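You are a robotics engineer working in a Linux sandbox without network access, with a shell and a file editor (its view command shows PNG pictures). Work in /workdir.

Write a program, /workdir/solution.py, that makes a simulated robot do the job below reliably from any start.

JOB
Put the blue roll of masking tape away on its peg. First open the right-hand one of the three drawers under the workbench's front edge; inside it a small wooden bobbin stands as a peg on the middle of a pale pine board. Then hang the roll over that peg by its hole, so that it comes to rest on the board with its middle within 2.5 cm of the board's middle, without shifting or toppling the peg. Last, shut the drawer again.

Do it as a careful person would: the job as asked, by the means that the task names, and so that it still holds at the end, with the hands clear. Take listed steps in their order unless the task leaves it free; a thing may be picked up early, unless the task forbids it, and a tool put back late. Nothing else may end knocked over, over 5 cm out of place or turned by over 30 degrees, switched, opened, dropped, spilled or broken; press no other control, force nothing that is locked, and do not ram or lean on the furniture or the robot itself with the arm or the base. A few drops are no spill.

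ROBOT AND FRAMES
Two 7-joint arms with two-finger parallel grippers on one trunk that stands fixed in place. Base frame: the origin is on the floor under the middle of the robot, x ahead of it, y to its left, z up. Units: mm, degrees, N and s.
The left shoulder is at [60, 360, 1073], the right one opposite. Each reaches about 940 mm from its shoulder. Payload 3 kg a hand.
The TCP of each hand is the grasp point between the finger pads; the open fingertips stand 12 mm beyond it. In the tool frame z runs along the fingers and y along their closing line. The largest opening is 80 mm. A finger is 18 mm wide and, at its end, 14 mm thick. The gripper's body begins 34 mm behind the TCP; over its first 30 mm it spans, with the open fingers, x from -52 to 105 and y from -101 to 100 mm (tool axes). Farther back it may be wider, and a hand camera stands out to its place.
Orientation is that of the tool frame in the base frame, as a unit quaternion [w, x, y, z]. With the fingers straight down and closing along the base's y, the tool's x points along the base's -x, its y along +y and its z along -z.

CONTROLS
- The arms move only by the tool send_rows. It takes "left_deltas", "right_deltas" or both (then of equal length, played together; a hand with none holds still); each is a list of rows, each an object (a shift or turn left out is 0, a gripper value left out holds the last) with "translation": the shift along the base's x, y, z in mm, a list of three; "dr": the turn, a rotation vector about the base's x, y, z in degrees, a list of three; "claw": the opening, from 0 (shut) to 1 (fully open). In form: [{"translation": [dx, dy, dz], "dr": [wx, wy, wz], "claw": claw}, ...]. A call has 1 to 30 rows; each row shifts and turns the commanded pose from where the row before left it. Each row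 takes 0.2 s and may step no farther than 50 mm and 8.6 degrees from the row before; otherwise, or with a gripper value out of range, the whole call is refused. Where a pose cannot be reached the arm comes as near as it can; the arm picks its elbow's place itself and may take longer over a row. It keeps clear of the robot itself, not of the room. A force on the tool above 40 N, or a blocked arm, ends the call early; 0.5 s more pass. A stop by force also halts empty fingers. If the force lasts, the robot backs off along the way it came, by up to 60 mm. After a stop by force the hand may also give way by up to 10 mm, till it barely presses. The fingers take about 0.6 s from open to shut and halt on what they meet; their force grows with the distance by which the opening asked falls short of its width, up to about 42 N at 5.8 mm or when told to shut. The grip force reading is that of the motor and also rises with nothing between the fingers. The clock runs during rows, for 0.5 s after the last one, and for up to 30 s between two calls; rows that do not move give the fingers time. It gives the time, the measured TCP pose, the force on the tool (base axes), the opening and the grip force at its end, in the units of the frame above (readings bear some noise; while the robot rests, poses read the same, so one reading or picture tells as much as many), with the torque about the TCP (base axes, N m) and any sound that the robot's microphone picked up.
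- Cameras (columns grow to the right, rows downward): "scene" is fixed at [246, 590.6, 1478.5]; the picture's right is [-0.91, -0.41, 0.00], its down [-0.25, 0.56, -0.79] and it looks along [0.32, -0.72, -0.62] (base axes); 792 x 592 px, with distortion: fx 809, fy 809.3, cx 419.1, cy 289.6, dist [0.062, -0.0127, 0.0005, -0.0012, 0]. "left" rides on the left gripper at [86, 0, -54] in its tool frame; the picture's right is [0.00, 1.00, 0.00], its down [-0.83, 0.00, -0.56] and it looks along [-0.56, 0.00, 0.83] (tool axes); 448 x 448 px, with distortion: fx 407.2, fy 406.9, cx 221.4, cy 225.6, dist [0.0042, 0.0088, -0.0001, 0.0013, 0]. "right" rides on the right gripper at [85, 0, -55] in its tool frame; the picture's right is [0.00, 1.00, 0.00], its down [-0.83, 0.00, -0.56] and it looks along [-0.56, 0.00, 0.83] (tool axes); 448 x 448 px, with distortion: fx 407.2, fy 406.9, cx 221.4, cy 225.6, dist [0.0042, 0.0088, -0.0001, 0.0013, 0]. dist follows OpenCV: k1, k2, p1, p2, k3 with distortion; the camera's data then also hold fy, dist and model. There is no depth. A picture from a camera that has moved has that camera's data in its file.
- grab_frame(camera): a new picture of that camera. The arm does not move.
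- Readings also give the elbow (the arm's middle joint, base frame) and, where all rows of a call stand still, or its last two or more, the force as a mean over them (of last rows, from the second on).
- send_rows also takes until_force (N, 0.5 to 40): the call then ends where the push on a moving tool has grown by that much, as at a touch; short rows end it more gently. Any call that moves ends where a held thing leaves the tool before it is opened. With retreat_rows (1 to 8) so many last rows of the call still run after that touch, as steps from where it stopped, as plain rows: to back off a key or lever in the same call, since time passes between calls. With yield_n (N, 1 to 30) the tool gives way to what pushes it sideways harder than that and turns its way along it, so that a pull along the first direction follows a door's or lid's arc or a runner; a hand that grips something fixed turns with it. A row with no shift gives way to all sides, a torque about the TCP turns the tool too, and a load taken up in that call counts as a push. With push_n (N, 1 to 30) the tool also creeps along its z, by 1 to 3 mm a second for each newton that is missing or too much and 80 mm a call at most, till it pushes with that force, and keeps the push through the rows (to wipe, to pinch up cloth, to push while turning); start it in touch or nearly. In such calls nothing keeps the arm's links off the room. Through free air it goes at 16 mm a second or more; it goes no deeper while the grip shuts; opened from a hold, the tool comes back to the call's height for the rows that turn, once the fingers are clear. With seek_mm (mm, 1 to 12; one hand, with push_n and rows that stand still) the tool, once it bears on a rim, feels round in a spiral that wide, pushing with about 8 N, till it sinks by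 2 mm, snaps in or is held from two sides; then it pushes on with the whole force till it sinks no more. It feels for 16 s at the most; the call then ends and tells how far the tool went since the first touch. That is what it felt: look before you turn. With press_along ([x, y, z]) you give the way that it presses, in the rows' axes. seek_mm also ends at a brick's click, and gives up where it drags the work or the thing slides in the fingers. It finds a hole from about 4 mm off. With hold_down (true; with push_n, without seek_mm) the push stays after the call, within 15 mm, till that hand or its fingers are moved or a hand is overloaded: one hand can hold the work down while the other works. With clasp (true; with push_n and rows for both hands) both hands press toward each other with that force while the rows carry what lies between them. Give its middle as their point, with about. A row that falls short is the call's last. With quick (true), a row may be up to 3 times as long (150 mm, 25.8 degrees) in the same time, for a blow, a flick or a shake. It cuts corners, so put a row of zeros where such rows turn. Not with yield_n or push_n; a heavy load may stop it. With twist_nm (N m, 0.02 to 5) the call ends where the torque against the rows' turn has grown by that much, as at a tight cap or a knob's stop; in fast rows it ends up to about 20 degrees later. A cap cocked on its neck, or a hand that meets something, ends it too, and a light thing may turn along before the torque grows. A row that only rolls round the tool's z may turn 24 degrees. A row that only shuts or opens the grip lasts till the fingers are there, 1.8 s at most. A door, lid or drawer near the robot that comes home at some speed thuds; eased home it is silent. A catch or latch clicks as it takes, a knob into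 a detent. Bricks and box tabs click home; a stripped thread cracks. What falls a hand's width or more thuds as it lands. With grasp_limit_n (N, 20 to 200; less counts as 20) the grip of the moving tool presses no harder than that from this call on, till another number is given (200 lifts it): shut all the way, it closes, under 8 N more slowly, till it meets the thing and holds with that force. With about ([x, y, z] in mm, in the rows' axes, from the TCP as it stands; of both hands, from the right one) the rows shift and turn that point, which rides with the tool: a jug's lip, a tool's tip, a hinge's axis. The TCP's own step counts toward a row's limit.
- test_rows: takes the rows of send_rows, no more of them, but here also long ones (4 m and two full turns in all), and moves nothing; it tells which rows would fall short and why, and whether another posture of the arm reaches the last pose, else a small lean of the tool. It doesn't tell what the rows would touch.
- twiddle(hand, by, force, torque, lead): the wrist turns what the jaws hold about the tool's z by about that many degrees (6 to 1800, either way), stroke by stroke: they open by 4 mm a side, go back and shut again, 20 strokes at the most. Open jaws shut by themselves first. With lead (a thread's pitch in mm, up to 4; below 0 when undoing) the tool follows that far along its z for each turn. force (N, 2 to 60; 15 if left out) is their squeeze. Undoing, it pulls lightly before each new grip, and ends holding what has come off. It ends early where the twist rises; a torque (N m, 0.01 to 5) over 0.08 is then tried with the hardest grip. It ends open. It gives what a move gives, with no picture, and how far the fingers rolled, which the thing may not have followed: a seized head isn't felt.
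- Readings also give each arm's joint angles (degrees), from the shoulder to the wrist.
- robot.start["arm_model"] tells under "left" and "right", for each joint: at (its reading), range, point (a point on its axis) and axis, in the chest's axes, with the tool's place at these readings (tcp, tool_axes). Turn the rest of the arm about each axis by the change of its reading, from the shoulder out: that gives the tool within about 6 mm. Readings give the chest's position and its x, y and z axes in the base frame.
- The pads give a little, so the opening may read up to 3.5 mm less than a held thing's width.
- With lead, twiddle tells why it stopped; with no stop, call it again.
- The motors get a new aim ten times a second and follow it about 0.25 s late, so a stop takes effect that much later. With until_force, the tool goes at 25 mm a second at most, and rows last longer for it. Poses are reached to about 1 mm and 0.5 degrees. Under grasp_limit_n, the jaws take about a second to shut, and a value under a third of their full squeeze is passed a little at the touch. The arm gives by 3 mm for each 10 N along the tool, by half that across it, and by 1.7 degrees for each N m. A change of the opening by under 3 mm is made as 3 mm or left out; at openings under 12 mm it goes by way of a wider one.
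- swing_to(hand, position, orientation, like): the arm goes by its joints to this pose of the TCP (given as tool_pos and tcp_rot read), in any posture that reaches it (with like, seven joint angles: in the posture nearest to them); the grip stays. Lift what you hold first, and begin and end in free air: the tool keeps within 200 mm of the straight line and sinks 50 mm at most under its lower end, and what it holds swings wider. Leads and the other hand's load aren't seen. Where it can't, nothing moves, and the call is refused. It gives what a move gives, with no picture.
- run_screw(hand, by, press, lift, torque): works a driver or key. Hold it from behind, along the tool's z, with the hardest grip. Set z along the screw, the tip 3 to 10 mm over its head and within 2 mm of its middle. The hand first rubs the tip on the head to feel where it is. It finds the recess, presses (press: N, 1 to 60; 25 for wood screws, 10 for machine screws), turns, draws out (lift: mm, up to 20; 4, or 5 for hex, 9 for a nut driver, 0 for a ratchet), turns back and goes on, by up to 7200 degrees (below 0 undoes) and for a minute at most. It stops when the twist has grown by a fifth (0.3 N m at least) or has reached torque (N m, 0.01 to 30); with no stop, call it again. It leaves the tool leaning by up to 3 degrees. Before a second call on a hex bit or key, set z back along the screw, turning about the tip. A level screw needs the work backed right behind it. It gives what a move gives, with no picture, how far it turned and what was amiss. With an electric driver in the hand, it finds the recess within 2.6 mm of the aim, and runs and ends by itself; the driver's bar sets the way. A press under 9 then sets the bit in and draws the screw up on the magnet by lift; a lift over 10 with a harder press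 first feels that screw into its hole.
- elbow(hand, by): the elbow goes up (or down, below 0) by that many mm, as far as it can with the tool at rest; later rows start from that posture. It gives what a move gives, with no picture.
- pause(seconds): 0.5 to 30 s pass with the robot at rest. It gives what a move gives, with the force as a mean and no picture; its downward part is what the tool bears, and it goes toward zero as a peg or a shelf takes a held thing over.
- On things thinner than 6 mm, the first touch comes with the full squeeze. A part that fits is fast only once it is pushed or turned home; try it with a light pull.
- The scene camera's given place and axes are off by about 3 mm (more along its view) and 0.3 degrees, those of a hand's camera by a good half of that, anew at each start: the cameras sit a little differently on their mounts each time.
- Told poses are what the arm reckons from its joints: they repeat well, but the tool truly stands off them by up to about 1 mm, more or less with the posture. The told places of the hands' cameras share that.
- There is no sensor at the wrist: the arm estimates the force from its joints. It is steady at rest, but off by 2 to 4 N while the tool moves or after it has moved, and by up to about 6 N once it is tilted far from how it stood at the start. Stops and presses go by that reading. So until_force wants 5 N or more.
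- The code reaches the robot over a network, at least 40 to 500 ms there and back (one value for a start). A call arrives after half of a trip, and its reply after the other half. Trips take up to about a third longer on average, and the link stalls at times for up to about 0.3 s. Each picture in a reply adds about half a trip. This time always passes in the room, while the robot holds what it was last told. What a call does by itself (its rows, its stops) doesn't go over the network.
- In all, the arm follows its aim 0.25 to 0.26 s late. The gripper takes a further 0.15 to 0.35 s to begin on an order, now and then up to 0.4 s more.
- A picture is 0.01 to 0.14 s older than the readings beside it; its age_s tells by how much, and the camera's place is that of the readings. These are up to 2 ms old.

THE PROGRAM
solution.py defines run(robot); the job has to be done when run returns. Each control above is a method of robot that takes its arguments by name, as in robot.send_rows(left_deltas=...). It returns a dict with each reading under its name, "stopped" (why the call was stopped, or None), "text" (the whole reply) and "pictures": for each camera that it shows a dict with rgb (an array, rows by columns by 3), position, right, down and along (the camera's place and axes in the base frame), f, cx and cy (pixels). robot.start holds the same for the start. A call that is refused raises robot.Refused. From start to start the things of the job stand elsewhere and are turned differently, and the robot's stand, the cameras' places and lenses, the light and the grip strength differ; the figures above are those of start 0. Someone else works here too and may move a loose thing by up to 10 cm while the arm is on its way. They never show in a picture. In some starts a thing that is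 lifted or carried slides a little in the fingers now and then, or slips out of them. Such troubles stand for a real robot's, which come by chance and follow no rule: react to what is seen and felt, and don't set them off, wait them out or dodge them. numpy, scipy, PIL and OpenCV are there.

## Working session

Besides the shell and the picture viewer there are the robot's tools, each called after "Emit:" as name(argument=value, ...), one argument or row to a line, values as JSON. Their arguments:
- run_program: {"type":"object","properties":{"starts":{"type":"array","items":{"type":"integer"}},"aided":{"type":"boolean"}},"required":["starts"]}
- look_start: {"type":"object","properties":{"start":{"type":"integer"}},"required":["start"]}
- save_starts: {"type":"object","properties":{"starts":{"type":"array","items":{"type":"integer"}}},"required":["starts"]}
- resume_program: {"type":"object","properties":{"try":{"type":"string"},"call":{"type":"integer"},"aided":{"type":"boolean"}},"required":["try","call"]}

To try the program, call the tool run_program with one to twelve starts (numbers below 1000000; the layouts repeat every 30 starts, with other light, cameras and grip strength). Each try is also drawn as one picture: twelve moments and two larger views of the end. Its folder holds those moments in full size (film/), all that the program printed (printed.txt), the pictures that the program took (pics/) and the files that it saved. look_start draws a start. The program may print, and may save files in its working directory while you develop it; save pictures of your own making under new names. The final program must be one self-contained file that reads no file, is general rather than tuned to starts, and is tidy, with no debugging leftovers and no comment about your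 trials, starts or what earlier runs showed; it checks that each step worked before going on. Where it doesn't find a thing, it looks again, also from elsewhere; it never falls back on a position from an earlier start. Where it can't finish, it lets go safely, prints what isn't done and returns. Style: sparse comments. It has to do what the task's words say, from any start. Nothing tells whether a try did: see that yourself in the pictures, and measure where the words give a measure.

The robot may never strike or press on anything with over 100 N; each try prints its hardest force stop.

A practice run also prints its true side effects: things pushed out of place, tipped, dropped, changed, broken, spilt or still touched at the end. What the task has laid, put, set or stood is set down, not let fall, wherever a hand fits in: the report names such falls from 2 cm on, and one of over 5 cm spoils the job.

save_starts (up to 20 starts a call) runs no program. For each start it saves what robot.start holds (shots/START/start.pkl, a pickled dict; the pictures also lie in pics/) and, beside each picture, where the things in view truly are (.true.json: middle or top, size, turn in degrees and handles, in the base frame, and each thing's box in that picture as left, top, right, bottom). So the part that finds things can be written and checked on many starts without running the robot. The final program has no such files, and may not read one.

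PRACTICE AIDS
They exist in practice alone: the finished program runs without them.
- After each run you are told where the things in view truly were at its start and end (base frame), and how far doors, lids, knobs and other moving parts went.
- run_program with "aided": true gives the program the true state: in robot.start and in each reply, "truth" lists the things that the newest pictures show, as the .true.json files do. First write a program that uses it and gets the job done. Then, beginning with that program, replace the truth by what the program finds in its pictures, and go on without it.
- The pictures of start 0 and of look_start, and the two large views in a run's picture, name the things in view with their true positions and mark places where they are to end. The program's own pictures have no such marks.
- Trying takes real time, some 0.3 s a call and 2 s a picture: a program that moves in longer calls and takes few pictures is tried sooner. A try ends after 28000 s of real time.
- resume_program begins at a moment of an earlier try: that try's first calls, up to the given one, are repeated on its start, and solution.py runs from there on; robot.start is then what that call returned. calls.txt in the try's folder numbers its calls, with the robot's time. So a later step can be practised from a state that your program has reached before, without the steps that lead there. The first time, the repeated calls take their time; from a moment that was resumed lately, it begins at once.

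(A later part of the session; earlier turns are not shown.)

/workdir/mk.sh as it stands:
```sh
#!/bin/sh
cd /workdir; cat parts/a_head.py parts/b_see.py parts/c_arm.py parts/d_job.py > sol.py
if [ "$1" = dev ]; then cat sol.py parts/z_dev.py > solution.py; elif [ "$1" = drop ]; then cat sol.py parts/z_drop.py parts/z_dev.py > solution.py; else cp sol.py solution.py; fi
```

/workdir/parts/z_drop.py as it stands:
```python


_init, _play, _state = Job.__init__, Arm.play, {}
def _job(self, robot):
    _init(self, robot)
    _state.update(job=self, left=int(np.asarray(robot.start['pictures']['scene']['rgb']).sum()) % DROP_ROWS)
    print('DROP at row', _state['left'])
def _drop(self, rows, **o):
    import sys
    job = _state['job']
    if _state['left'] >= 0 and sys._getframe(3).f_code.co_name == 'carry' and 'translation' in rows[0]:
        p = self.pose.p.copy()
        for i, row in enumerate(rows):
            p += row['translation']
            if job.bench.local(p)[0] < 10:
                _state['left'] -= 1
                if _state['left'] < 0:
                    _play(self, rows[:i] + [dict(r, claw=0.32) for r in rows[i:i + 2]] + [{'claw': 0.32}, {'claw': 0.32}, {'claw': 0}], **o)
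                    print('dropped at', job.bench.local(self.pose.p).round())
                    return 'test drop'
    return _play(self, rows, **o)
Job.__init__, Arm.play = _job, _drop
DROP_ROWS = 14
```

```bash
cd /workdir && export OMP_NUM_THREADS=1; (python3 tplan.py 360 > /tmp/p360.txt &  python3 tplan.py 220 > /tmp/p220.txt; wait); cp sol.py sol_new.py; cp final_v2.py sol.py; (python3 tplan.py 360 > /tmp/o360.txt &  python3 tplan.py 220 > /tmp/o220.txt; wait); cp sol_new.py sol.py; for k in 360 220; do echo == $k; grep -c FAIL /tmp/o$k.txt /tmp/p$k.txt; diff <(sed 's/ t [0-9.]*.*//' /tmp/o$k.txt) <(sed 's/ t [0-9.]*.*//' /tmp/p$k.txt) | grep '^[<>]' | cut -c1-120; done
```

```text
== 360
/tmp/o360.txt:0
/tmp/p360.txt:0
< 0 3 left spin -15 lean 33 end yaw 21 [-16.    5.   12.5] slack 13 15 gap 13 7
< 1 1 left spin -45 lean 33 end yaw 21 [-16.    5.   12.5] slack 31 14 gap 13 7
> 0 3 left spin -30 lean 33 end yaw 21 [-16.    5.   12.5] slack 16 16 gap 13 7
> 1 1 left spin -60 lean 33 end yaw 21 [-16.    5.   12.5] slack 42 15 gap 13 7
< 3 -4 left spin 15 lean 33 end yaw 21 [-16.    5.   12.5] slack 17 12 gap 13 7
< 4 0 left spin 0 lean 33 end yaw 21 [-16.    5.   12.5] slack 21 18 gap 13 7
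> 3 -4 left spin 15 lean 33 end yaw 21 [-16.    5.   12.5] slack 17 11 gap 13 7
> 4 0 left spin 0 lean 33 end yaw 21 [-16.    5.   12.5] slack 21 19 gap 13 7
< 6 6 left spin -15 lean 33 end yaw 21 [-16.    5.   12.5] slack 17 10 gap 12 7
< 7 -46 right spin 60 lean 33 end yaw 21 [-16.    5.   12.5] slack 11 10 gap 13 7
> 6 6 left spin 0 lean 33 end yaw 21 [-16.    5.   12.5] slack 8 10 gap 13 7
> 7 -46 right spin 75 lean 33 end yaw 21 [-16.    5.   12.5] slack 11 17 gap 12 7
< 10 -2 left spin 15 lean 33 end yaw 21 [-16.    5.   12.5] slack 18 10 gap 13 7
> 10 -2 right spin 15 lean 33 end yaw 21 [-16.    5.   12.5] slack 34 10 gap 13 7
< 13 3 left spin 15 lean 33 end yaw 21 [-16.    5.   12.5] slack 17 8 gap 13 7
< 14 -6 left spin 15 lean 33 end yaw 21 [-16.    5.   12.5] slack 12 10 gap 12 7
< 15 -1 right spin 30 lean 33 end yaw 21 [-16.    5.   12.5] slack 20 10 gap 47 7
< 16 7 left spin 15 lean 33 end yaw 21 [-16.    5.   12.5] slack 18 10 gap 12 7
> 13 3 left spin 0 lean 33 end yaw 21 [-16.    5.   12.5] slack 11 9 gap 13 7
> 14 -6 right spin 30 lean 33 end yaw 21 [-16.    5.   12.5] slack 12 10 gap 13 7
> 15 -1 right spin 30 lean 33 end yaw 21 [-16.    5.   12.5] slack 20 9 gap 47 7
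> 16 7 left spin -15 lean 33 end yaw 21 [-16.    5.   12.5] slack 18 11 gap 13 7
< 18 5 right spin -15 lean 33 end yaw 21 [-16.    5.   12.5] slack 33 14 gap 12 7
< 19 -2 right spin 30 lean 33 end yaw 21 [-16.    5.   12.5] slack 21 10 gap 13 7
< 20 2 left spin -15 lean 33 end yaw 21 [-16.    5.   12.5] slack 10 10 gap 15 7
< 21 -5 left spin 0 lean 33 end yaw 21 [-16.    5.   12.5] slack 9 9 gap 29 7
< 22 0 left spin 0 lean 33 end yaw 21 [-16.    5.   12.5] slack 14 9 gap 13 7
< 23 46 left spin -60 lean 33 end yaw 21 [-16.    5.   12.5] slack 20 12 gap 12 7
> 18 5 right spin -15 lean 33 end yaw 21 [-16.    5.   12.5] slack 33 15 gap 12 7
> 19 -2 right spin 15 lean 33 end yaw 21 [-16.    5.   12.5] slack 19 9 gap 13 7
> 20 2 left spin 0 lean 33 end yaw 21 [-16.    5.   12.5] slack 9 9 gap 28 7
> 21 -5 left spin 0 lean 33 end yaw 21 [-16.    5.   12.5] slack 9 10 gap 29 7
> 22 0 left spin -45 lean 33 end yaw 21 [-16.    5.   12.5] slack 31 16 gap 13 7
> 23 46 left spin -60 lean 33 end yaw 21 [-16.    5.   12.5] slack 20 13 gap 12 7
< 25 -5 right spin 15 lean 33 end yaw 21 [-16.    5.   12.5] slack 37 8 gap 46 7
> 25 -5 right spin 30 lean 33 end yaw 21 [-16.    5.   12.5] slack 27 8 gap 44 7
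== 220
/tmp/o220.txt:0
/tmp/p220.txt:0
< 3 -4 left spin 0 lean 12 end yaw 0 [-0.  11.5 12.5] slack 40 25 gap 48 16
> 3 -4 left spin 0 lean 12 end yaw 0 [-0.  11.5 12.5] slack 43 31 gap 48 16
< 5 -6 left spin 15 lean 12 end yaw 10 [-2.  11.5 12.5] slack 39 25 gap 52 16
> 5 -6 left spin 15 lean 12 end yaw 0 [ 0.  11.5 12.5] slack 39 24 gap 52 16
< 10 -2 left spin 15 lean 12 end yaw 0 [-0.  11.5 12.5] slack 47 20 gap 48 16
> 10 -2 left spin 30 lean 12 end yaw 0 [-0.  11.5 12.5] slack 50 22 gap 48 16
< 13 3 left spin 30 lean 12 end yaw 0 [-0.  11.5 12.5] slack 50 20 gap 48 16
< 14 -6 right spin 0 lean 12 end yaw 0 [-0.  11.5 12.5] slack 51 24 gap 48 16
< 15 -1 left spin 15 lean 12 end yaw 0 [-0.  11.5 12.5] slack 37 21 gap 52 16
< 16 7 left spin 15 lean 28 end yaw 0 [-0.  11.5 12.5] slack 6 7 gap 21 15
< 17 2 left spin 0 lean 22 end yaw 0 [ 0.  11.5 12.5] slack 26 24 gap 31 15
> 13 3 left spin 30 lean 12 end yaw 0 [-0.  11.5 12.5] slack 50 21 gap 48 16
> 14 -6 right spin -15 lean 12 end yaw 0 [-0.  11.5 12.5] slack 52 26 gap 48 16
> 15 -1 left spin 30 lean 12 end yaw 0 [-0.  11.5 12.5] slack 40 23 gap 52 16
> 16 7 left spin 15 lean 28 end yaw 0 [-0.  11.5 12.5] slack 6 7 gap 21 14
> 17 2 left spin 0 lean 22 end yaw 0 [ 0.  11.5 12.5] slack 26 23 gap 31 15
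< 19 -2 right spin -15 lean 12 end yaw 0 [-0.  11.5 12.5] slack 33 24 gap 48 16
< 20 2 left spin 0 lean 12 end yaw 0 [-0.  11.5 12.5] slack 34 24 gap 52 16
< 21 -5 left spin 15 lean 12 end yaw 0 [ 0.  11.5 12.5] slack 44 20 gap 52 16
> 19 -2 right spin -15 lean 12 end yaw 0 [-0.  11.5 12.5] slack 33 23 gap 48 16
> 20 2 left spin 15 lean 12 end yaw 0 [-0.  11.5 12.5] slack 36 26 gap 52 16
> 21 -5 left spin 30 lean 12 end yaw 0 [ 0.  11.5 12.5] slack 44 22 gap 52 16
< 24 41 left spin -15 lean 12 end yaw 0 [-0.  11.5 12.5] slack 28 25 gap 48 16
< 25 -5 left spin 15 lean 12 end yaw 0 [-0.  11.5 12.5] slack 37 19 gap 52 16
> 24 41 left spin 0 lean 12 end yaw 0 [-0.  11.5 12.5] slack 31 25 gap 48 16
> 25 -5 left spin 30 lean 12 end yaw 0 [-0.  11.5 12.5] slack 40 21 gap 52 16
< 29 -39 left spin 45 lean 12 end yaw -10 [-0.  11.5 12.5] slack 24 24 gap 50 16
> 29 -39 left spin 0 lean 22 end yaw 0 [-0.  11.5 12.5] slack 24 12 gap 39 15
```

```bash
cd /workdir && ./mk.sh dev
```

```text
(no output)
```

Emit:
run_program(
  starts=[188,147,148,156,189,144],
)

```text
start 188: the program ran to its end; ended at 265 s after 138 calls; force stops 0; side effects: none; picture: runs/022_start188/film.png
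truly, at the start (base frame, mm): right bench drawer middle [815.0, 102.0, 711.0], slid to 0.0 (shut 0.0, open 359.0); masking tape middle [833.0, -17.0, 871.0], turned 1.0 degrees; walnut peg middle [895.0, 426.0, 909.0], slid to 0.0 (shut 0.0, open 22.0)
truly, at the end (base frame, mm): right bench drawer middle [815.0, 102.0, 711.0], slid to -0.0 (shut 0.0, open 359.0); masking tape middle [901.0, 10.0, 712.0], turned -27.0 degrees; pine shelf blank middle [901.0, 0.0, 687.0], turned 5.0 degrees; beech bobbin middle [901.0, 0.0, 717.0], turned -85.0 degrees
truly, parts that move: right bench drawer slides from 0 (shut) to 359 (open) mm: 0 at the start, 0 to 358.2 on the way, -0 at the end; walnut peg slides from 0 (shut) to 22 (open) mm: 0 at the start, 0 to 0 on the way, 0 at the end; second screw thread slides from 0 (shut) to 12 (open) mm: 0 at the start, 0 to 0 on the way, 0 at the end; second brass screw turns from 0 (shut) to 2160 (open) degrees: 0 at the start, 0 to 0 on the way, 0 at the end; screw thread slides from 0 (shut) to 12 (open) mm: 0 at the start, 0 to 0 on the way, 0 at the end; brass screw turns from 0 (shut) to 2160 (open) degrees: 0 at the start, 0 to 0 on the way, 0 at the end
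Looking for the roll again: the roll is no longer where it was.
The roll hangs on its peg and the drawer is shut.

start 147: the program ran to its end; ended at 202 s after 121 calls; force stops 0; side effects: none; picture: runs/022_start147/film.png
truly, at the start (base frame, mm): right bench drawer middle [827.0, 59.0, 704.0], slid to 0.0 (shut 0.0, open 359.0); masking tape middle [774.0, 50.0, 865.0], turned -121.0 degrees
truly, at the end (base frame, mm): right bench drawer middle [827.0, 59.0, 704.0], slid to -0.0 (shut 0.0, open 359.0); masking tape middle [927.0, -47.0, 706.0], turned -103.0 degrees; pine shelf blank middle [940.0, -56.0, 681.0], turned -2.0 degrees; beech bobbin middle [940.0, -56.0, 711.0], turned -92.0 degrees
truly, parts that move: right bench drawer slides from 0 (shut) to 359 (open) mm: 0 at the start, 0 to 358.8 on the way, -0 at the end; second screw thread slides from 0 (shut) to 12 (open) mm: 0 at the start, 0 to 0 on the way, 0 at the end; screw thread slides from 0 (shut) to 12 (open) mm: 0 at the start, 0 to 0 on the way, 0 at the end; brass screw turns from 0 (shut) to 2160 (open) degrees: 0 at the start, 0 to 0 on the way, 0 at the end
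The roll hangs on its peg and the drawer is shut.

start 148: the program ran to its end; ended at 230 s after 119 calls; force stops 0; side effects: none; picture: runs/022_start148/film.png
truly, at the start (base frame, mm): right bench drawer middle [862.0, 44.0, 705.0], slid to 0.0 (shut 0.0, open 359.0); masking tape middle [780.0, 67.0, 865.0], turned -169.0 degrees
truly, at the end (base frame, mm): right bench drawer middle [862.0, 44.0, 705.0], slid to -0.0 (shut 0.0, open 359.0); masking tape middle [864.0, -54.0, 706.0], turned 162.0 degrees; pine shelf blank middle [863.0, -66.0, 681.0], turned 0.0 degrees; beech bobbin middle [863.0, -66.0, 712.0], turned -90.0 degrees
truly, parts that move: right bench drawer slides from 0 (shut) to 359 (open) mm: 0 at the start, 0 to 358.8 on the way, -0 at the end; second screw thread slides from 0 (shut) to 12 (open) mm: 0 at the start, 0 to 0 on the way, 0 at the end; second brass screw turns from 0 (shut) to 2160 (open) degrees: 0 at the start, 0 to 0 on the way, 0 at the end; screw thread slides from 0 (shut) to 12 (open) mm: 0 at the start, 0 to 0 on the way, 0 at the end; brass screw turns from 0 (shut) to 2160 (open) degrees: 0 at the start, 0 to 0 on the way, 0 at the end; walnut peg slides from 0 (shut) to 22 (open) mm: 0 at the start, 0 to 0 on the way, 0 at the end
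The roll hangs on its peg and the drawer is shut.

start 156: the program ran to its end; ended at 343 s after 230 calls; force stops 0; side effects: none; picture: runs/022_start156/film.png
truly, at the start (base frame, mm): right bench drawer middle [776.0, 108.0, 712.0], slid to 0.0 (shut 0.0, open 359.0); masking tape middle [686.0, 342.0, 872.0], turned -26.0 degrees; walnut peg middle [855.0, 432.0, 910.0], slid to 0.0 (shut 0.0, open 22.0); brass screw middle [912.0, 314.0, 915.0], turned to 0.0 degrees (shut 0.0, open 2160.0); oak frame rail middle [850.0, 487.0, 880.0], turned -84.0 degrees; pencilled beech rail middle [987.0, -153.0, 872.0], turned 4.0 degrees
truly, at the end (base frame, mm): right bench drawer middle [776.0, 108.0, 712.0], slid to -0.0 (shut 0.0, open 359.0); masking tape middle [898.0, 20.0, 713.0], turned 2.0 degrees; pine shelf blank middle [899.0, 10.0, 688.0], turned 6.0 degrees; beech bobbin middle [899.0, 10.0, 719.0], turned -84.0 degrees
truly, parts that move: right bench drawer slides from 0 (shut) to 359 (open) mm: 0 at the start, 0 to 357.2 on the way, -0 at the end; walnut peg slides from 0 (shut) to 22 (open) mm: 0 at the start, 0 to 0 on the way, 0 at the end; brass screw turns from 0 (shut) to 2160 (open) degrees: 0 at the start, 0 to 0 on the way, 0 at the end; second screw thread slides from 0 (shut) to 12 (open) mm: 0 at the start, 0 to 0 on the way, 0 at the end; second brass screw turns from 0 (shut) to 2160 (open) degrees: 0 at the start, 0 to 0 on the way, 0 at the end; screw thread slides from 0 (shut) to 12 (open) mm: 0 at the start, 0 to 0 on the way, 0 at the end; middle bench drawer slides from 0 (shut) to 359 (open) mm: 0 at the start, 0 to 0 on the way, 0 at the end; second wire nail slides from 0 (shut)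 to 22 (open) mm: 0 at the start, 0 to 0 on the way, 0 at the end
Looking for the roll again: the roll is no longer where it was.
Looking for the roll again: the left arm did not get through (stopped in row 5 (left hand): the held thing left the tool).
Looking for the roll again: no arm reaches there.
Looking for the roll again: the roll has slid to the fingertips.
The roll hangs on its peg and the drawer is shut.

start 189: the program ran to its end; ended at 358 s after 211 calls; force stops 1, the hardest at 49 N; side effects: none; picture: runs/022_start189/film.png
truly, at the start (base frame, mm): right bench drawer middle [978.0, 61.0, 705.0], slid to 0.0 (shut 0.0, open 359.0); masking tape middle [815.0, -124.0, 865.0], turned 157.0 degrees
truly, at the end (base frame, mm): right bench drawer middle [978.0, 61.0, 705.0], slid to -0.0 (shut 0.0, open 359.0); masking tape middle [1101.0, -47.0, 706.0], turned -164.0 degrees; pine shelf blank middle [1112.0, -55.0, 681.0], turned -3.0 degrees; beech bobbin middle [1112.0, -55.0, 711.0], turned -93.0 degrees
truly, parts that move: right bench drawer slides from 0 (shut) to 359 (open) mm: 0 at the start, 0 to 351.4 on the way, -0 at the end; walnut peg slides from 0 (shut) to 22 (open) mm: 0 at the start, 0 to 0 on the way, 0 at the end; second screw thread slides from 0 (shut) to 12 (open) mm: 0 at the start, 0 to 0 on the way, 0 at the end; second brass screw turns from 0 (shut) to 2160 (open) degrees: 0 at the start, 0 to 0 on the way, 0 at the end; brass screw turns from 0 (shut) to 2160 (open) degrees: 0 at the start, 0 to 0 on the way, 0 at the end; screw thread slides from 0 (shut) to 12 (open) mm: 0 at the start, 0 to 0 on the way, 0 at the end
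Looking for the roll again: the roll is no longer where it was.
Looking for the roll again: the roll could not be set down.
The roll hangs on its peg and the drawer is shut.

start 144: the program ran to its end; ended at 212 s after 124 calls; force stops 0; side effects: none; picture: runs/022_start144/film.png
truly, at the start (base frame, mm): right bench drawer middle [868.0, -43.0, 704.0], slid to 0.0 (shut 0.0, open 359.0); masking tape middle [819.0, 89.0, 864.0], turned -134.0 degrees
truly, at the end (base frame, mm): right bench drawer middle [868.0, -43.0, 704.0], slid to -0.0 (shut 0.0, open 359.0); masking tape middle [945.0, -149.0, 705.0], turned -131.0 degrees; pine shelf blank middle [942.0, -159.0, 680.0], turned -4.0 degrees; beech bobbin middle [942.0, -159.0, 710.0], turned -94.0 degrees
truly, parts that move: right bench drawer slides from 0 (shut) to 359 (open) mm: 0 at the start, 0 to 358.5 on the way, -0 at the end; second screw thread slides from 0 (shut) to 12 (open) mm: 0 at the start, 0 to 0 on the way, 0 at the end; second brass screw turns from 0 (shut) to 2160 (open) degrees: 0 at the start, 0 to 0 on the way, 0 at the end; brass screw turns from 0 (shut) to 2160 (open) degrees: 0 at the start, 0 to 0 on the way, 0 at the end; walnut peg slides from 0 (shut) to 22 (open) mm: 0 at the start, 0 to 0 on the way, 0 at the end; screw thread slides from 0 (shut) to 12 (open) mm: 0 at the start, 0 to 0 on the way, 0 at the end
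The roll hangs on its peg and the drawer is shut.
```

```bash
cd /workdir && grep -n "" runs/022_start189/moves.txt | sed -n '/plan_pick/,$p' | grep -v "picture\|find_board\|withdraw<plan\|begin<\|park<" | cut -c1-215 | head -150
```

```text
84:   plan_pick left [ 35.6  44.5   1.9  64.3 -32.7  52.7  64.5] 15 [  5.2 -47.    8. ] yaw -0.0 tilt 147.0 (1.3 s)
86:143.4 left plan_move<hang_roll [669.9 -31.3 904.9] F [ 0.  -1.  -1.1] w 20.1 q [31. 42.  2. 82. -2. 57. 30.] 
90:   find_peg [761.8 -36.4 695.2] yaw -2.7 tilt 0.0 (0.1 s)
92:149.3 left jaws<pick [ 754.5  -88.5 1041.7] F [ 0.8  0.8 -0.8] w 42.0 q [ 36.  44.   1.  65. -32.  52.  64.] 
93:150.8 left pick<move_roll [756.1 -89.4 958.8] F [ 0.6  0.6 -0.2] w 42.0 q [ 37.  49.  -1.  68. -34.  45.  69.] 
95:   find_roll [ 818.7 -122.5  864.6] yaw -3.1 tilt 0.0 (0.1 s)
96:152.8 left pick<move_roll [786.9 -80.9 906.5] F [ 0.2 -0.5 -0.9] w 42.0 q [ 35.  59.  -2.  58. -32.  44.  67.] 
98:   find_roll [ 838.8 -182.4  864.6] yaw -3.1 tilt 0.0 (0.1 s)
99:154.2 left withdraw<move_roll [786.7 -80.8 911.9] F [-0.2 -0.5 -0.9] w 42.0 q [ 35.  59.  -2.  58. -32.  44.  67.] 
100:156.1 left withdraw<move_roll [ 787.3  -81.  1042.5] F [ 0.8 -0.8 -1.6] w 42.0 q [ 35.  52.   0.  52. -29.  56.  60.] 
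102:159.3 left hang_roll [670.4 -31.3 905.2] F [ 0.6 -0.4  0.3] w 42.0 q [32. 42.  1. 81. -1. 57. 30.] 
104:161.6 left withdraw<hang_roll [ 669.   -30.8 1041.7] F [ 0.1 -0.1  0. ] w 42.0 q [32. 34.  1. 74. -1. 73. 30.] 
105:   find_roll None (0.0 s)
107:   find_peg [761.8 -36.5 695.5] yaw -2.8 tilt 0.0 (0.1 s)
108:   plan_pick right [ -5.8  25.9  24.1 101.5 -28.3  23.6  24.2] 15 [  5.2 -47.    8. ] yaw -0.0 tilt 147.0 (1.6 s)
111:170.9 right plan_move<hang_roll [669.4 -32.1 904.9] F [ 0.9  0.2 -0.5] w 60.0 q [28. 35.  0. 93. -0. 52. 32.] 
115:   find_peg [757.6 -42.1 694.7] yaw -3.0 tilt 0.0 (0.1 s)
117:177.1 right jaws<pick [ 775.7 -147.6 1041.8] F [ 1.7  0.4 -2.1] w 42.0 q [ -5.  26.  23. 102. -27.  23.  23.] 
118:178.7 right pick<move_roll [ 775.7 -147.7  958. ] F [ 1.6  0.3 -1.5] w 42.0 q [  1.  32.  16. 103. -34.  15.  30.] 
120:   find_roll [ 831.6 -185.3  864.6] yaw -3.1 tilt 0.0 (0.1 s)
121:180.0 right pick<move_roll [ 769.1 -150.3  957.8] F [ 1.9  0.7 -2.4] w 42.0 q [  0.  31.  16. 105. -34.  14.  30.] 
123:   find_roll [ 831.1 -185.1  864.6] yaw -3.1 tilt 0.0 (0.1 s)
124:181.8 right pick<move_roll [ 799.9 -143.5  907.9] F [-0.3  0.3 -2.1] w 42.0 q [  4.  41.  12.  96. -35.  13.  31.] 
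126:   find_roll [ 832.3 -185.1  864.6] yaw -3.1 tilt 0.0 (0.1 s)
127:184.8 right pick<move_roll [ 821.7 -139.7  873.7] F [ 0.   0.2 -1.1] w 42.0 q [  5.  48.  12.  89. -35.  13.  30.] 
128:186.3 right jaws<pick [ 821.6 -139.6  873.9] F [ 0.7  0.1 -2.1] w 18.6 q [  5.  48.  11.  89. -35.  13.  30.] 
130:   find_held_roll [ 829.7 -187.5  864.7] yaw 11.5 tilt 0.9 (0.1 s)
131:   check_hold [  6.3 -48.6   6.8] yaw 0.1 tilt 146.3 (0.1 s)
132:   plan_carry [736.7  16.5 716.2] yaw 17.9 tilt 146.3 (0.1 s)
133:187.7 right carry<move_roll [ 822.2 -139.1  894.1] F [ 0.7  1.  -3.3] w 18.6 q [  4.  46.  12.  89. -34.  15.  29.] 
135:   find_held_roll [ 829.8 -187.2  886. ] yaw 11.5 tilt 0.3 (0.1 s)
136:   check_hold [  6.1 -48.6   5.5] yaw -0.2 tilt 147.0 (0.1 s)
137:191.1 right carry<move_roll [813.3 120.4 892.9] F [ 1.3  0.5 -3.2] w 18.6 q [ 27.  71.  13.  44. -32.  36.  31.] 
139:   find_held_roll [826.3  73.4 884.2] yaw 18.1 tilt 0.9 (0.1 s)
140:   check_hold [  6.8 -48.7   6.1] yaw 0.6 tilt 146.3 (0.1 s)
141:194.6 right carry<move_roll [681.4 128.2 778.5] F [ 0.9  1.1 -4.2] w 18.6 q [ 38.  59.  -2.  81. -47.  12.  63.] 
143:   find_held_roll [694.2  81.1 770. ] yaw 18.1 tilt 0.8 (0.0 s)
144:   check_hold [  6.9 -48.7   5.9] yaw 0.0 tilt 147.0 (0.1 s)
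145:196.7 right carry<move_roll [735.   17.8 777.5] F [-1.   3.5 -3.6] w 17.7 q [ 27.  57.  -2.  86. -48.   5.  55.] 
147:   find_held_roll [747.7 -29.9 768.4] yaw 17.7 tilt 2.3 (0.0 s)
148:   check_hold [  7.2 -49.3   6.4] yaw 0.2 tilt 148.3 (0.1 s)
149:198.7 right touch_down<carry [736.1  15.6 769.7] F [-2.   1.6 -0.9] w 17.7 q [ 28.  58.  -3.  86. -48.   4.  56.] stopped in row 4 (right hand): the force on the tool changed by as much as was asked stopped in r
150:199.9 right touch_down<carry [736.5  15.4 769.6] F [-2.7 -0.1 -3.1] w 17.7 q [ 28.  58.  -3.  86. -47.   5.  56.] stopped in row 3 (right hand): the force on the tool changed by as much as was asked stopped in r
151:201.5 right touch_down<carry [736.3  16.8 768.2] F [-2.6  1.4 -2.5] w 17.7 q [ 28.  58.  -4.  85. -48.   5.  56.] stopped in row 4 (right hand): the force on the tool changed by as much as was asked stopped in r
153:   find_held_roll [748.1 -31.  760.1] yaw 17.0 tilt 2.9 (0.1 s)
154:   check_hold [  7.2 -49.    5.8] yaw 0.1 tilt 148.6 (0.1 s)
155:   plan_carry [819.6 101.9 873.1] yaw 41.9 tilt 148.6 (0.1 s)
156:202.9 right carry<put_back [735.6  16.7 778.5] F [-4.8 -0.2 -5.5] w 17.7 q [ 27.  56.  -2.  87. -47.   5.  55.] 
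158:   find_held_roll [747.5 -30.6 770.1] yaw 17.1 tilt 2.7 (0.0 s)
159:   check_hold [  6.9 -48.7   5.7] yaw 0.0 tilt 148.8 (0.1 s)
160:205.1 right carry<put_back [666.2 119.5 778. ] F [ 0.8  1.1 -2.6] w 17.1 q [ 20.  59.  17.  86. -48.   8.  29.] 
162:   find_held_roll [697.1  82.3 768.2] yaw 42.4 tilt 1.9 (0.1 s)
163:   check_hold [  7.1 -48.3   7.4] yaw 0.4 tilt 150.6 (0.1 s)
164:208.5 right carry<put_back [795.4 112.9 892.6] F [ 1.1  0.4 -3. ] w 17.1 q [ 14.  68.  33.  56. -35.  33.   2.] 
166:   find_held_roll [826.6  75.3 883.4] yaw 42.4 tilt 1.5 (0.1 s)
167:   check_hold [  6.8 -48.8   6.8] yaw -0.0 tilt 150.0 (0.1 s)
168:210.0 right carry<put_back [819.4 102.8 894.4] F [ 1.6  1.4 -3.6] w 17.1 q [ 16.  73.  33.  45. -34.  37.  -2.] 
170:   find_held_roll [850.2  64.1 883.6] yaw 41.5 tilt 1.2 (0.1 s)
171:   check_hold [  8.1 -49.3   8.3] yaw 0.6 tilt 149.4 (0.1 s)
172:211.9 right touch_down<carry [819.7 101.6 880.5] F [ 1.2  0.7 -2.2] w 17.1 q [ 16.  75.  33.  43. -33.  37.  -3.] 
173:214.6 right touch_down<carry [819.4 101.4 874.8] F [ 0.3  0.5 -1.8] w 17.1 q [ 16.  76.  33.  43. -33.  37.  -3.] stopped in row 10 (right hand): the force on the tool changed by as much as was asked stopped in 
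174:215.9 right jaws<move_roll [819.7 101.1 875.5] F [ 0.2  1.2 -0.9] w 27.3 q [ 16.  75.  33.  44. -33.  36.  -3.] 
175:216.9 right withdraw<move_roll [819.3 101.2 879.7] F [ 1.3  0.8 -2.9] w 27.3 q [ 16.  74.  33.  44. -33.  37.  -3.] 
176:219.0 right withdraw<move_roll [ 820.3  100.9 1041.7] F [ 0.5  0.4 -2. ] w 27.3 q [ 17.  64.  35.  39. -29.  52.  -5.] 
178:222.9 right hang_roll [669.5 -36.8 905.3] F [-0.6  0.6 -0.6] w 27.3 q [27. 35.  1. 93. -1. 52. 31.] 
180:225.4 right withdraw<hang_roll [ 668.9  -37.  1041.5] F [ 0.7  0.4 -0.3] w 27.3 q [27. 27.  1. 86. -1. 68. 31.] 
181:   find_roll None (0.0 s)
183:   find_peg [757.6 -42.1 694.7] yaw -3.0 tilt 0.0 (0.1 s)
185:228.4 right locate_roll<hang_roll [ 690.    72.3 1101.8] F [ 1.5  1.  -2.2] w 27.3 q [35. 37.  1. 63. -7. 72. 41.] 
187:   find_roll [850.2  65.1 864.6] yaw -3.1 tilt 0.0 (0.1 s)
188:   plan_pick left [ 20.   29.7   1.9  89.9 -32.3  36.2  55.6] 15 [  5.2 -47.    8. ] yaw -0.0 tilt 147.0 (1.3 s)
191:238.1 left plan_move<hang_roll [668.4 -36.5 905. ] F [-0.5 -1.5 -0.9] w 42.0 q [32. 42.  1. 82. -1. 56. 31.] 
195:   find_peg [761.8 -36.2 695.5] yaw -2.7 tilt 0.0 (0.1 s)
197:243.7 left jaws<pick [ 787.4  100.2 1042.5] F [ 0.8 -0.6 -1.4] w 42.0 q [ 20.  30.   2.  90. -32.  36.  56.] 
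198:245.2 left pick<move_roll [786.6 100.  958.3] F [-0.9 -0.2  0.8] w 42.0 q [ 22.  36.  -1.  92. -37.  28.  62.] 
200:   find_roll [855.7  70.8 864.6] yaw -3.1 tilt 0.0 (0.1 s)
201:246.6 left pick<move_roll [792.8 104.3 957.9] F [ 0.6 -0.3 -0.7] w 42.0 q [ 21.  37.  -1.  91. -36.  28.  61.] 
203:   find_roll [855.5  70.2 864.6] yaw -3.1 tilt 0.0 (0.1 s)
204:248.3 left pick<move_roll [824.7 112.3 906.9] F [-0.3 -0.9 -1. ] w 42.0 q [ 20.  46.  -2.  82. -36.  27.  60.] 
206:   find_roll [859.6  69.  864.6] yaw -3.1 tilt 0.0 (0.1 s)
207:249.7 left pick<move_roll [828.6 111.4 908. ] F [ 0.6 -1.2 -1.6] w 42.0 q [ 20.  47.  -1.  81. -35.  27.  59.] 
209:   find_roll [859.   69.1 864.6] yaw -3.1 tilt 0.0 (0.1 s)
210:252.5 left pick<move_roll [849.4 114.7 874. ] F [ 0.5  0.5 -0.3] w 42.0 q [ 19.  54.  -2.  74. -34.  26.  58.] 
211:254.1 left jaws<pick [849.4 114.8 874.1] F [ 0.4  0.5 -0.2] w 19.2 q [ 19.  54.  -2.  74. -35.  26.  58.] 
213:   find_held_roll [859.8  71.9 867. ] yaw 11.7 tilt 0.5 (0.0 s)
214:   check_hold [  2.7 -44.1   6.8] yaw 0.3 tilt 146.7 (0.1 s)
215:   plan_carry [734.3  14.1 714.7] yaw 17.9 tilt 146.7 (0.0 s)
216:255.6 left carry<move_roll [849.  114.9 892.6] F [ 2.  -0.5 -1.4] w 19.2 q [ 19.  52.  -1.  75. -34.  28.  57.] 
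218:   find_held_roll [860.4  72.2 885.6] yaw 11.6 tilt 0.9 (0.0 s)
219:   check_hold [  1.7 -44.1   7.2] yaw 0.3 tilt 147.2 (0.1 s)
220:257.2 left carry<move_roll [811.9 122.4 891.3] F [ 0.6  0.1 -1.5] w 19.2 q [ 23.  45.  -6.  86. -36.  26.  68.] 
222:   find_held_roll [827.8  81.4 885.1] yaw 18.1 tilt 0.4 (0.0 s)
223:   check_hold [  1.8 -43.8   7.1] yaw 0.6 tilt 147.1 (0.1 s)
224:260.7 left carry<move_roll [680.1 128.6 774.6] F [ 1.1  0.2 -1.4] w 19.2 q [ 40.  45. -23. 109. -59.   7. 102.] 
226:   find_held_roll [695.5  87.6 768.2] yaw 17.9 tilt 0.6 (0.0 s)
227:   check_hold [  1.9 -43.8   6.8] yaw 0.5 tilt 147.1 (0.1 s)
228:262.9 left carry<move_roll [733.6  14.1 775.7] F [-0.3 -0.7 -1.1] w 19.2 q [ 36.  55. -10.  86. -45.  24.  90.] 
230:   find_held_roll [749.1 -27.  769.2] yaw 17.9 tilt 0.7 (0.0 s)
231:   check_hold [  2.  -43.8   6.9] yaw 0.6 tilt 147.2 (0.0 s)
232:266.6 left touch_down<carry [735.5  14.2 723.7] F [ 0.8 -0.6 -1.6] w 19.2 q [ 36.  62. -10.  81. -47.  22.  93.] 
233:270.2 left touch_down<carry [734.   13.6 715.1] F [ 0.1 -0.7 -1. ] w 19.2 q [ 36.  63. -10.  80. -47.  21.  94.] stopped in row 15 (left hand): the force on the tool changed by as much as was asked stopped in ro
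234:271.6 left jaws<move_roll [734.1  13.8 715. ] F [ 0.5 -0.4 -1.1] w 28.2 q [ 36.  63. -10.  80. -47.  21.  94.] 
235:273.7 left withdraw<move_roll [734.5  14.7 764. ] F [ 0.5 -0.7 -0.6] w 28.2 q [ 36.  56. -10.  85. -46.  23.  91.] 
236:276.9 left withdraw<move_roll [ 692.6   15.8 1042.4] F [ 0.  -0.9 -1.3] w 28.2 q [ 36.  22.  -5.  99. -36.  41.  74.] 
238:280.4 left hang_roll [669.6 -30.6 904.7] F [-0.2 -0.9  0.1] w 28.2 q [32. 41.  1. 82. -1. 56. 30.] 
240:282.7 left withdraw<hang_roll [ 670.1  -30.7 1042.8] F [-0.7 -1.3 -0.2] w 28.2 q [32. 34.  1. 74. -1. 72. 30.] 
241:   find_roll [752.3 -27.6 706.6] yaw -3.1 tilt 0.0 (0.2 s)
242:   find_peg [761.8 -36.4 695.5] yaw -2.7 tilt 0.0 (0.1 s)
245:290.7 right jaws<slide_by_wall [ 458.5   84.8 1041.9] F [ 0.6  0.  -0.7] w 60.3 q [ 44.  10.   4. 110.  -1.  60. -38.] 
246:293.0 right slide_by_wall<slide_to [458.9  84.3 807.8] F [ 0.8 -0.2 -0.3] w 60.3 q [ 46.  32.   2. 116.  -2.  32. -38.] 
247:295.3 right slide_by_wall<slide_to [458.7  84.8 768. ] F [0.6 1.2 0.7] w 60.3 q [ 46.  37.   2. 115.  -2.  28. -37.] 
248:296.7 right jaws<close [458.7  84.8 768.2] F [0.5 1.1 0.6] w 34.2 q [ 46.  37.   2. 115.  -2.  28. -37.] 
249:298.0 right jaws<close [458.7  84.8 768.2] F [0.5 1.2 0.6] w 28.2 q [ 46.  37.   2. 115.  -2.  28. -37.] 
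250:299.3 right jaws<close [458.7  84.8 768.2] F [0.4 1.1 0.6] w 24.3 q [ 46.  37.   2. 115.  -2.  28. -37.] 
251:300.4 right jaws<close [458.3  85.  768.2] F [0.1 1.3 0. ] w 21.9 q [ 46.  37.   2. 115.  -2.  28. -37.] 
252:301.8 right jaws<close [458.3  85.  768.2] F [ 0.8  1.2 -0.1] w 21.9 q [ 46.  37.   2. 115.  -3.  28. -37.] 
253:303.9 right track<drag [514.5  82.3 768.2] F [-9.7  1.1  1.9] w 21.9 q [ 42.  42.   2. 106.  -3.  33. -41.] 
254:306.1 right track<drag [580.6  79.  768.3] F [-10.1   2.4   2.3] w 21.9 q [ 39.  48.   1.  94.  -1.  39. -46.] 
255:308.3 right track<drag [641.2  76.  768. ] F [-10.5   4.    0.4] w 22.2 q [ 36.  55.   1.  79.  -1.  45. -50.] 
256:309.2 right ease<slide_by_wall [641.3  76.  768. ] F [-6.2  3.2 -0.5] w 22.2 q [ 36.  55.   1.  80.  -1.  45. -50.] 
257:311.0 right jaws<slide_by_wall [641.2  76.2 768.1] F [-0.5  1.6 -1.2] w 60.0 q [ 36.  55.   1.  80.  -1.  45. -50.] 
258:313.3 right slide_by_wall<slide_to [ 644.4   73.4 1042. ] F [ 0.3  0.  -1.3] w 60.0 q [ 34.  35.   3.  73.  -1.  72. -48.] 
261:321.7 left jaws<slide_by_handle [ 568.5   78.4 1042.5] F [-0.4  1.1 -2.1] w 0.0 q [  57.   -2.  -28.  134. -104.   22.   30.] 
262:323.3 left slide_by_handle<slide_to [568.7  78.3 921.5] F [-0.6  0.8 -1.8] w 0.0 q [  59.   15.  -29.  130. -127.   23.   62.] 
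263:330.1 left slide_by_handle<slide_to [568.7  78.2 772.3] F [-0.3 -0.8  0. ] w 0.0 q [  54.   37.  -20.  123. -138.   31.   84.] 
264:332.6 left slide_by_handle<slide_to [568.2  78.4 732. ] F [-1.1  0.3  0.2] w 0.0 q [  52.   43.  -18.  120. -140.   34.   87.] 
265:333.8 left push_handle<slide_by_handle [574.6  78.6 724.5] F [-0.8  0.   0.1] w 0.0 q [  51.   44.  -18.  118. -141.   34.   88.] 
266:335.9 left track<drag [629.7  75.6 724.6] F [-10.8   1.9   3.7] w 0.0 q [  47.   49.  -18.  108. -141.   28.   86.] 
267:337.8 left track<drag [689.2  72.7 723.3] F [-11.9   2.8   4.8] w 0.0 q [  46.   56.  -19.   98. -142.   32.   86.] 
268:339.7 left track<drag [742.2  67.6 715.9] F [-10.7   3.    1.8] w 0.0 q [  47.   68.  -20.   90. -140.   56.   90.] 
269:342.3 left track<creep [748.6  67.6 715.8] F [-8.9  3.4  3.8] w 1.8 q [  46.   69.  -20.   88. -140.   57.   90.] stopped in row 10 (left hand): the force on the tool passed its limit at 49 N (the readings are f
270:344.8 left track<creep [748.5  67.7 715.3] F [-1.8  1.4 -2.1] w 0.0 q [  46.   69.  -20.   88. -140.   58.   90.] stopped in row 9 (left hand): the force on the tool changed by as much as was asked stops so far:
271:346.9 left slide_by_handle<slide_to [682.5  71.9 727. ] F [ 0.3  0.4 -1.2] w 0.0 q [  46.   55.  -18.  102. -143.   37.   87.]  stops so far: 1, the hardest at 49 N
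272:349.7 left slide_by_handle<slide_to [ 681.4   73.8 1042.4] F [ 0.9  0.3 -2.3] w 0.0 q [  55.   17.  -33.  113. -123.   17.   51.]  stops so far: 1, the hardest at 49 N
275:357.6 right check_opening<slide_to [ 642.6  -74.5 1042.2] F [ 0.8  0.2 -1.3] w 60.0 q [ 25.  19.   1.  98.  -1.  64. -60.]  stops so far: 1, the hardest at 49 N
277:   find_opening 2.5591464635480463 (0.1 s)
```

```bash
cd /workdir && for r in runs/022* runs/020*; do echo == $r; grep -B1 -A0 "track<creep" $r/moves.txt | tail -3 | sed 's/q \[[^]]*\]//' | cut -c1-150; done; grep "passed its limit" runs/022_start189/moves.txt; sed -n 149,151p runs/022_start189/moves.txt; cat parts/z_dev.py | head -50
```

```text
== runs/022_start144
195.8 right track<drag [626.7 -25.  715.9] F [-10.9  -3.3   7.3] w 0.0  
200.4 right track<creep [638.5 -26.8 714.6] F [-1.1 -2.6  1.3] w 0.0  stopped in row 20 (right hand): the force on the tool changed by as much as was 
204.0 right track<creep [638.4 -27.1 714.4] F [-1.8 -2.6  1.1] w 0.0  stopped in row 14 (right hand): the force on the tool changed by as much as was 
== runs/022_start147
185.6 right track<drag [584.4  67.8 719.2] F [-13.2  -0.6  10.5] w 0.0  
190.0 right track<creep [597.4  67.5 717.7] F [-3.3 -0.8  0.9] w 0.0  stopped in row 19 (right hand): the force on the tool changed by as much as was 
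193.5 right track<creep [597.3  67.9 717.4] F [-4.5 -0.8  2.2] w 0.0  stopped in row 15 (right hand): the force on the tool changed by as much as was 
== runs/022_start148
212.0 right track<drag [620.7  42.9 720.9] F [-17.4 -10.3  17.2] w 0.0  
214.6 right track<creep [625.4  43.5 717.2] F [-1.2 -1.7  2. ] w 0.0  stopped in row 9 (right hand): the force on the tool changed by as much as was a
220.4 right track<creep [631.6  44.  715.9] F [-3.9 -0.9  3.2] w 0.0  stopped in row 24 (right hand): the force on the tool changed by as much as was 
== runs/022_start156
326.2 right track<drag [536.4  84.6 723.9] F [-12.8   0.    8.1] w 0.0  
330.4 right track<creep [546.6  85.  723.1] F [-2.8 -1.   2.7] w 0.0  stopped in row 18 (right hand): the force on the tool changed by as much as was 
334.1 right track<creep [546.5  85.4 722.6] F [0.6 0.1 2. ] w 0.0  stopped in row 16 (right hand): the force on the tool changed by as much as was ask
== runs/022_start188
247.3 right track<drag [574.7  80.9 726.3] F [-14.3  -4.8  10.4] w 0.0  
251.6 right track<creep [586.6  82.1 725.7] F [-2.4  0.2 -0.2] w 0.0  stopped in row 18 (right hand): the force on the tool changed by as much as was 
254.9 right track<creep [586.4  82.4 725.2] F [-3.7 -0.9  0.3] w 0.0  stopped in row 12 (right hand): the force on the tool changed by as much as was 
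== runs/022_start189
339.7 left track<drag [742.2  67.6 715.9] F [-10.7   3.    1.8] w 0.0  
342.3 left track<creep [748.6  67.6 715.8] F [-8.9  3.4  3.8] w 1.8  stopped in row 10 (left hand): the force on the tool passed its limit at 49 N (th
344.8 left track<creep [748.5  67.7 715.3] F [-1.8  1.4 -2.1] w 0.0  stopped in row 9 (left hand): the force on the tool changed by as much as was ask
== runs/020_start144
249.5 right track<drag [626.4 -25.7 716.8] F [-9.2  1.1  6. ] w 0.0  
253.7 right track<creep [638.2 -27.9 714.1] F [ 1.5 -3.1  0.8] w 0.0  stopped in row 18 (right hand): the force on the tool changed by as much as was 
257.5 right track<creep [638.3 -28.7 713.9] F [-1.6 -3.1  2. ] w 0.0  stopped in row 16 (right hand): the force on the tool changed by as much as was 
== runs/020_start145
183.2 right track<drag [579.   36.1 732.8] F [-9.6  1.5  6.8] w 0.0  
187.7 right track<creep [590.2  34.1 731.3] F [0.5 1.7 0.9] w 0.0  stopped in row 20 (right hand): the force on the tool changed by as much as was ask
191.5 right track<creep [590.3  34.1 731.5] F [0.3 2.2 2.5] w 0.0  stopped in row 16 (right hand): the force on the tool changed by as much as was ask
== runs/020_start146
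237.1 right track<drag [705.6 132.  734.5] F [-12.   -0.1   6. ] w 0.0  
241.5 right track<creep [716.5 131.6 732.4] F [ 0.3  0.1 -3.9] w 0.0  stopped in row 18 (right hand): the force on the tool changed by as much as was 
245.2 right track<creep [716.5 132.5 731. ] F [ 0.5  0.1 -5.6] w 0.0  stopped in row 14 (right hand): the force on the tool changed by as much as was 
== runs/020_start147
227.9 right track<drag [584.1  68.  717.6] F [-11.5   3.    8.3] w 0.0  
232.6 right track<creep [597.1  67.3 716. ] F [-0.7 -1.1  0.8] w 0.0  stopped in row 20 (right hand): the force on the tool changed by as much as was 
236.5 right track<creep [597.1  67.6 716. ] F [-0.8 -0.6 -0.6] w 0.0  stopped in row 16 (right hand): the force on the tool changed by as much as was 
== runs/020_start148
261.5 right track<drag [619.3  44.2 718.2] F [-16.3  -5.4  11.5] w 0.0  
266.5 right track<creep [631.8  43.8 716. ] F [-4.7 -1.3  2.6] w 0.0  stopped in row 21 (right hand): the force on the tool changed by as much as was 
270.4 right track<creep [631.8  43.6 715.6] F [-3.  -1.5  1.7] w 0.0  stopped in row 16 (right hand): the force on the tool changed by as much as was 
== runs/020_start149
215.0 right track<drag [644.1 -10.2 714.4] F [-7.6  4.8  4.1] w 0.0  
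219.9 right track<creep [652.6 -18.2 713.1] F [-2.5  0.1  0.2] w 0.0  stopped in row 21 (right hand): the force on the tool changed by as much as was 
223.9 right track<creep [652.  -19.4 712.1] F [-3.8 -2.7  1.8] w 0.0  stopped in row 17 (right hand): the force on the tool changed by as much as was 
== runs/020_start156
300.9 right track<drag [535.6  85.3 723. ] F [-13.2  -0.5   8.3] w 0.0  
305.4 right track<creep [545.9  86.  721.9] F [0.4 0.6 0.5] w 0.0  stopped in row 20 (right hand): the force on the tool changed by as much as was ask
310.1 right track<creep [546.   86.8 721.6] F [-3.3 -1.1  2.1] w 0.0  stopped in row 20 (right hand): the force on the tool changed by as much as was 
== runs/020_start159
194.9 right track<drag [627.9 -20.5 733.3] F [-13.7  -0.8   7.8] w 0.0  
199.8 right track<creep [644.3 -22.  731.5] F [-2.2  2.3  0.6] w 0.0  stopped in row 22 (right hand): the force on the tool changed by as much as was 
202.8 right track<creep [644.  -21.5 729.6] F [-3.3  2.9  1.6] w 0.0  stopped in row 12 (right hand): the force on the tool changed by as much as was 
== runs/020_start164
290.6 right track<drag [610.2  33.1 728.6] F [-15.9  -1.5  14.9] w 0.0  
296.0 right track<creep [622.8  31.6 726.5] F [-5.2 -2.9  0.9] w 0.0  stopped in row 22 (right hand): the force on the tool changed by as much as was 
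300.0 right track<creep [622.9  32.3 726.5] F [-4.5 -1.8  2.4] w 0.0  stopped in row 15 (right hand): the force on the tool changed by as much as was 
== runs/020_start171
210.9 right track<drag [575.7  -7.3 719. ] F [-16.5   1.5  10.1] w 0.0  
214.6 right track<creep [587.8  -8.9 717.7] F [-0.3  1.1 -0.1] w 3.2  stopped in row 16 (right hand): the force on the tool passed its limit at 40 N (
218.3 right track<creep [587.7  -9.  716.1] F [-4.   0.6  0.4] w 0.0  stopped in row 15 (right hand): the force on the tool changed by as much as was 
== runs/020_start173
212.2 left track<drag [673.  167.5 728.7] F [-5.6 -7.2  7.6] w 0.0  
217.0 left track<creep [680.5 176.6 727.2] F [-1.8 -3.4  4.2] w 0.0  stopped in row 20 (left hand): the force on the tool changed by as much as was as
220.7 left track<creep [679.9 177.3 726.8] F [-1.4 -2.6  4.7] w 0.0  stopped in row 15 (left hand): the force on the tool changed by as much as was as
== runs/020_start176
214.0 right track<drag [706.7 130.6 735.1] F [-16.2   3.7  12.4] w 0.0  
218.3 right track<creep [717.2 131.3 733.8] F [-7.6 -3.1  5. ] w 0.0  stopped in row 18 (right hand): the force on the tool changed by as much as was 
221.0 right track<creep [717.1 130.8 733.2] F [-7.3 -3.6  3.7] w 0.0  stopped in row 10 (right hand): the force on the tool changed by as much as was 
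342.3 left track<creep [748.6  67.6 715.8] F [-8.9  3.4  3.8] w 1.8 q [  46.   69.  -20.   88. -140.   57.   90.] stopped in row 10 (left hand): the force on the tool passed its limit at 49 N (the readings are from after the stop) heard: thud stops so far: 1, the hardest at 49 N stopped in row 10 (left hand): the force on the tool passed its limit at 49 N (the readings are from after the stop); the commanded pose is now the measured one
198.7 right touch_down<carry [736.1  15.6 769.7] F [-2.   1.6 -0.9] w 17.7 q [ 28.  58.  -3.  86. -48.   4.  56.] stopped in row 4 (right hand): the force on the tool changed by as much as was asked stopped in row 4 (right hand): the force on the tool changed by as much as was asked; the commanded pose now lies on the row's line, as far along as the tool got
199.9 right touch_down<carry [736.5  15.4 769.6] F [-2.7 -0.1 -3.1] w 17.7 q [ 28.  58.  -3.  86. -47.   5.  56.] stopped in row 3 (right hand): the force on the tool changed by as much as was asked stopped in row 3 (right hand): the force on the tool changed by as much as was asked; the commanded pose now lies on the row's line, as far along as the tool got
201.5 right touch_down<carry [736.3  16.8 768.2] F [-2.6  1.4 -2.5] w 17.7 q [ 28.  58.  -4.  85. -48.   5.  56.] stopped in row 4 (right hand): the force on the tool changed by as much as was asked stopped in row 4 (right hand): the force on the tool changed by as much as was asked; the commanded pose now lies on the row's line, as far along as the tool got


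_run = run
def run(robot):
    import pickle, sys, time
    np.set_printoptions(precision=1, suppress=True, linewidth=200)
    out = open('moves.txt', 'w'); log = []; T = {t['name']: t for t in robot.start.get('truth') or []}; R = dict(robot.start)
    def stack():
        f, names = sys._getframe(2), []
        while f and f.f_code.co_name != 'run':
            names.append(f.f_code.co_name); f = f.f_back
        return [n for n in names if n not in ('play', '_drop', 'try_move', 'move', 'look', 'look_from', 'look_around', '<genexpr>', 'swing')]
    call = Arm.call
    def logged(self, control, **a):
        s = call(self, control, **a); R.update(self.readings)
        print(self.readings['clock'], self.name, '<'.join(stack()[:2]), self.pose.p, 'F', self.force, 'w', self.width, 'q', self.joints.round(), s or '', *[l for l in self.readings['text'].split('\n') if not l.startswith(('left', 'right', 'chest', 'clock'))], file=out)
        return s
    Arm.call = logged
    class Proxy:
        def __getattr__(self, k): return getattr(robot, k)
        def grab_frame(self, camera):
            r = robot.grab_frame(camera=camera)
            T.update({t['name']: t for t in r.get('truth') or []})
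            log.append((stack()[0], camera, r['pictures'][camera], dict(T), {k: v for k, v in R.items() if k not in ('pictures', 'truth')}))
            print('   picture', len(log) - 1, log[-1][0], camera, 'tape', T.get('masking tape', {}).get('centre'), T.get('masking tape', {}).get('tilt'), 'drawer', T.get('right bench drawer', {}).get('now'), 'peg', T.get('beech bobbin', {}).get('centre'), file=out)
            return r
    def show(x):
        if isinstance(x, Pose): return '%s yaw %.1f tilt %.1f' % (x.p, x.yaw, x.tilt)
        if isinstance(x, tuple): return ' '.join(map(show, x))
        if isinstance(x, Arm): return x.name
        if isinstance(x, list): return show(x[-1])
        return str(x)[:60]
    def wrap(f):
        def g(*a, **k):
            t = time.process_time(); r = 'FAILED'
            try:
                r = f(*a, **k); return r
            finally: print('  ', f.__name__, show(r), '(%.1f s)' % (time.process_time() - t), file=out)
        return g
    for n in ('find_bench', 'find_opening', 'find_board', 'find_peg', 'find_roll', 'find_held_roll'): globals()[n] = wrap(globals()[n])
    for n in ('plan_pick', 'plan_carry', 'check_hold'): setattr(Job, n, wrap(getattr(Job, n)))
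    try:
        _run(Proxy())
    finally:
        out.close()
        pickle.dump(log, open('log.pkl', 'wb'))
```

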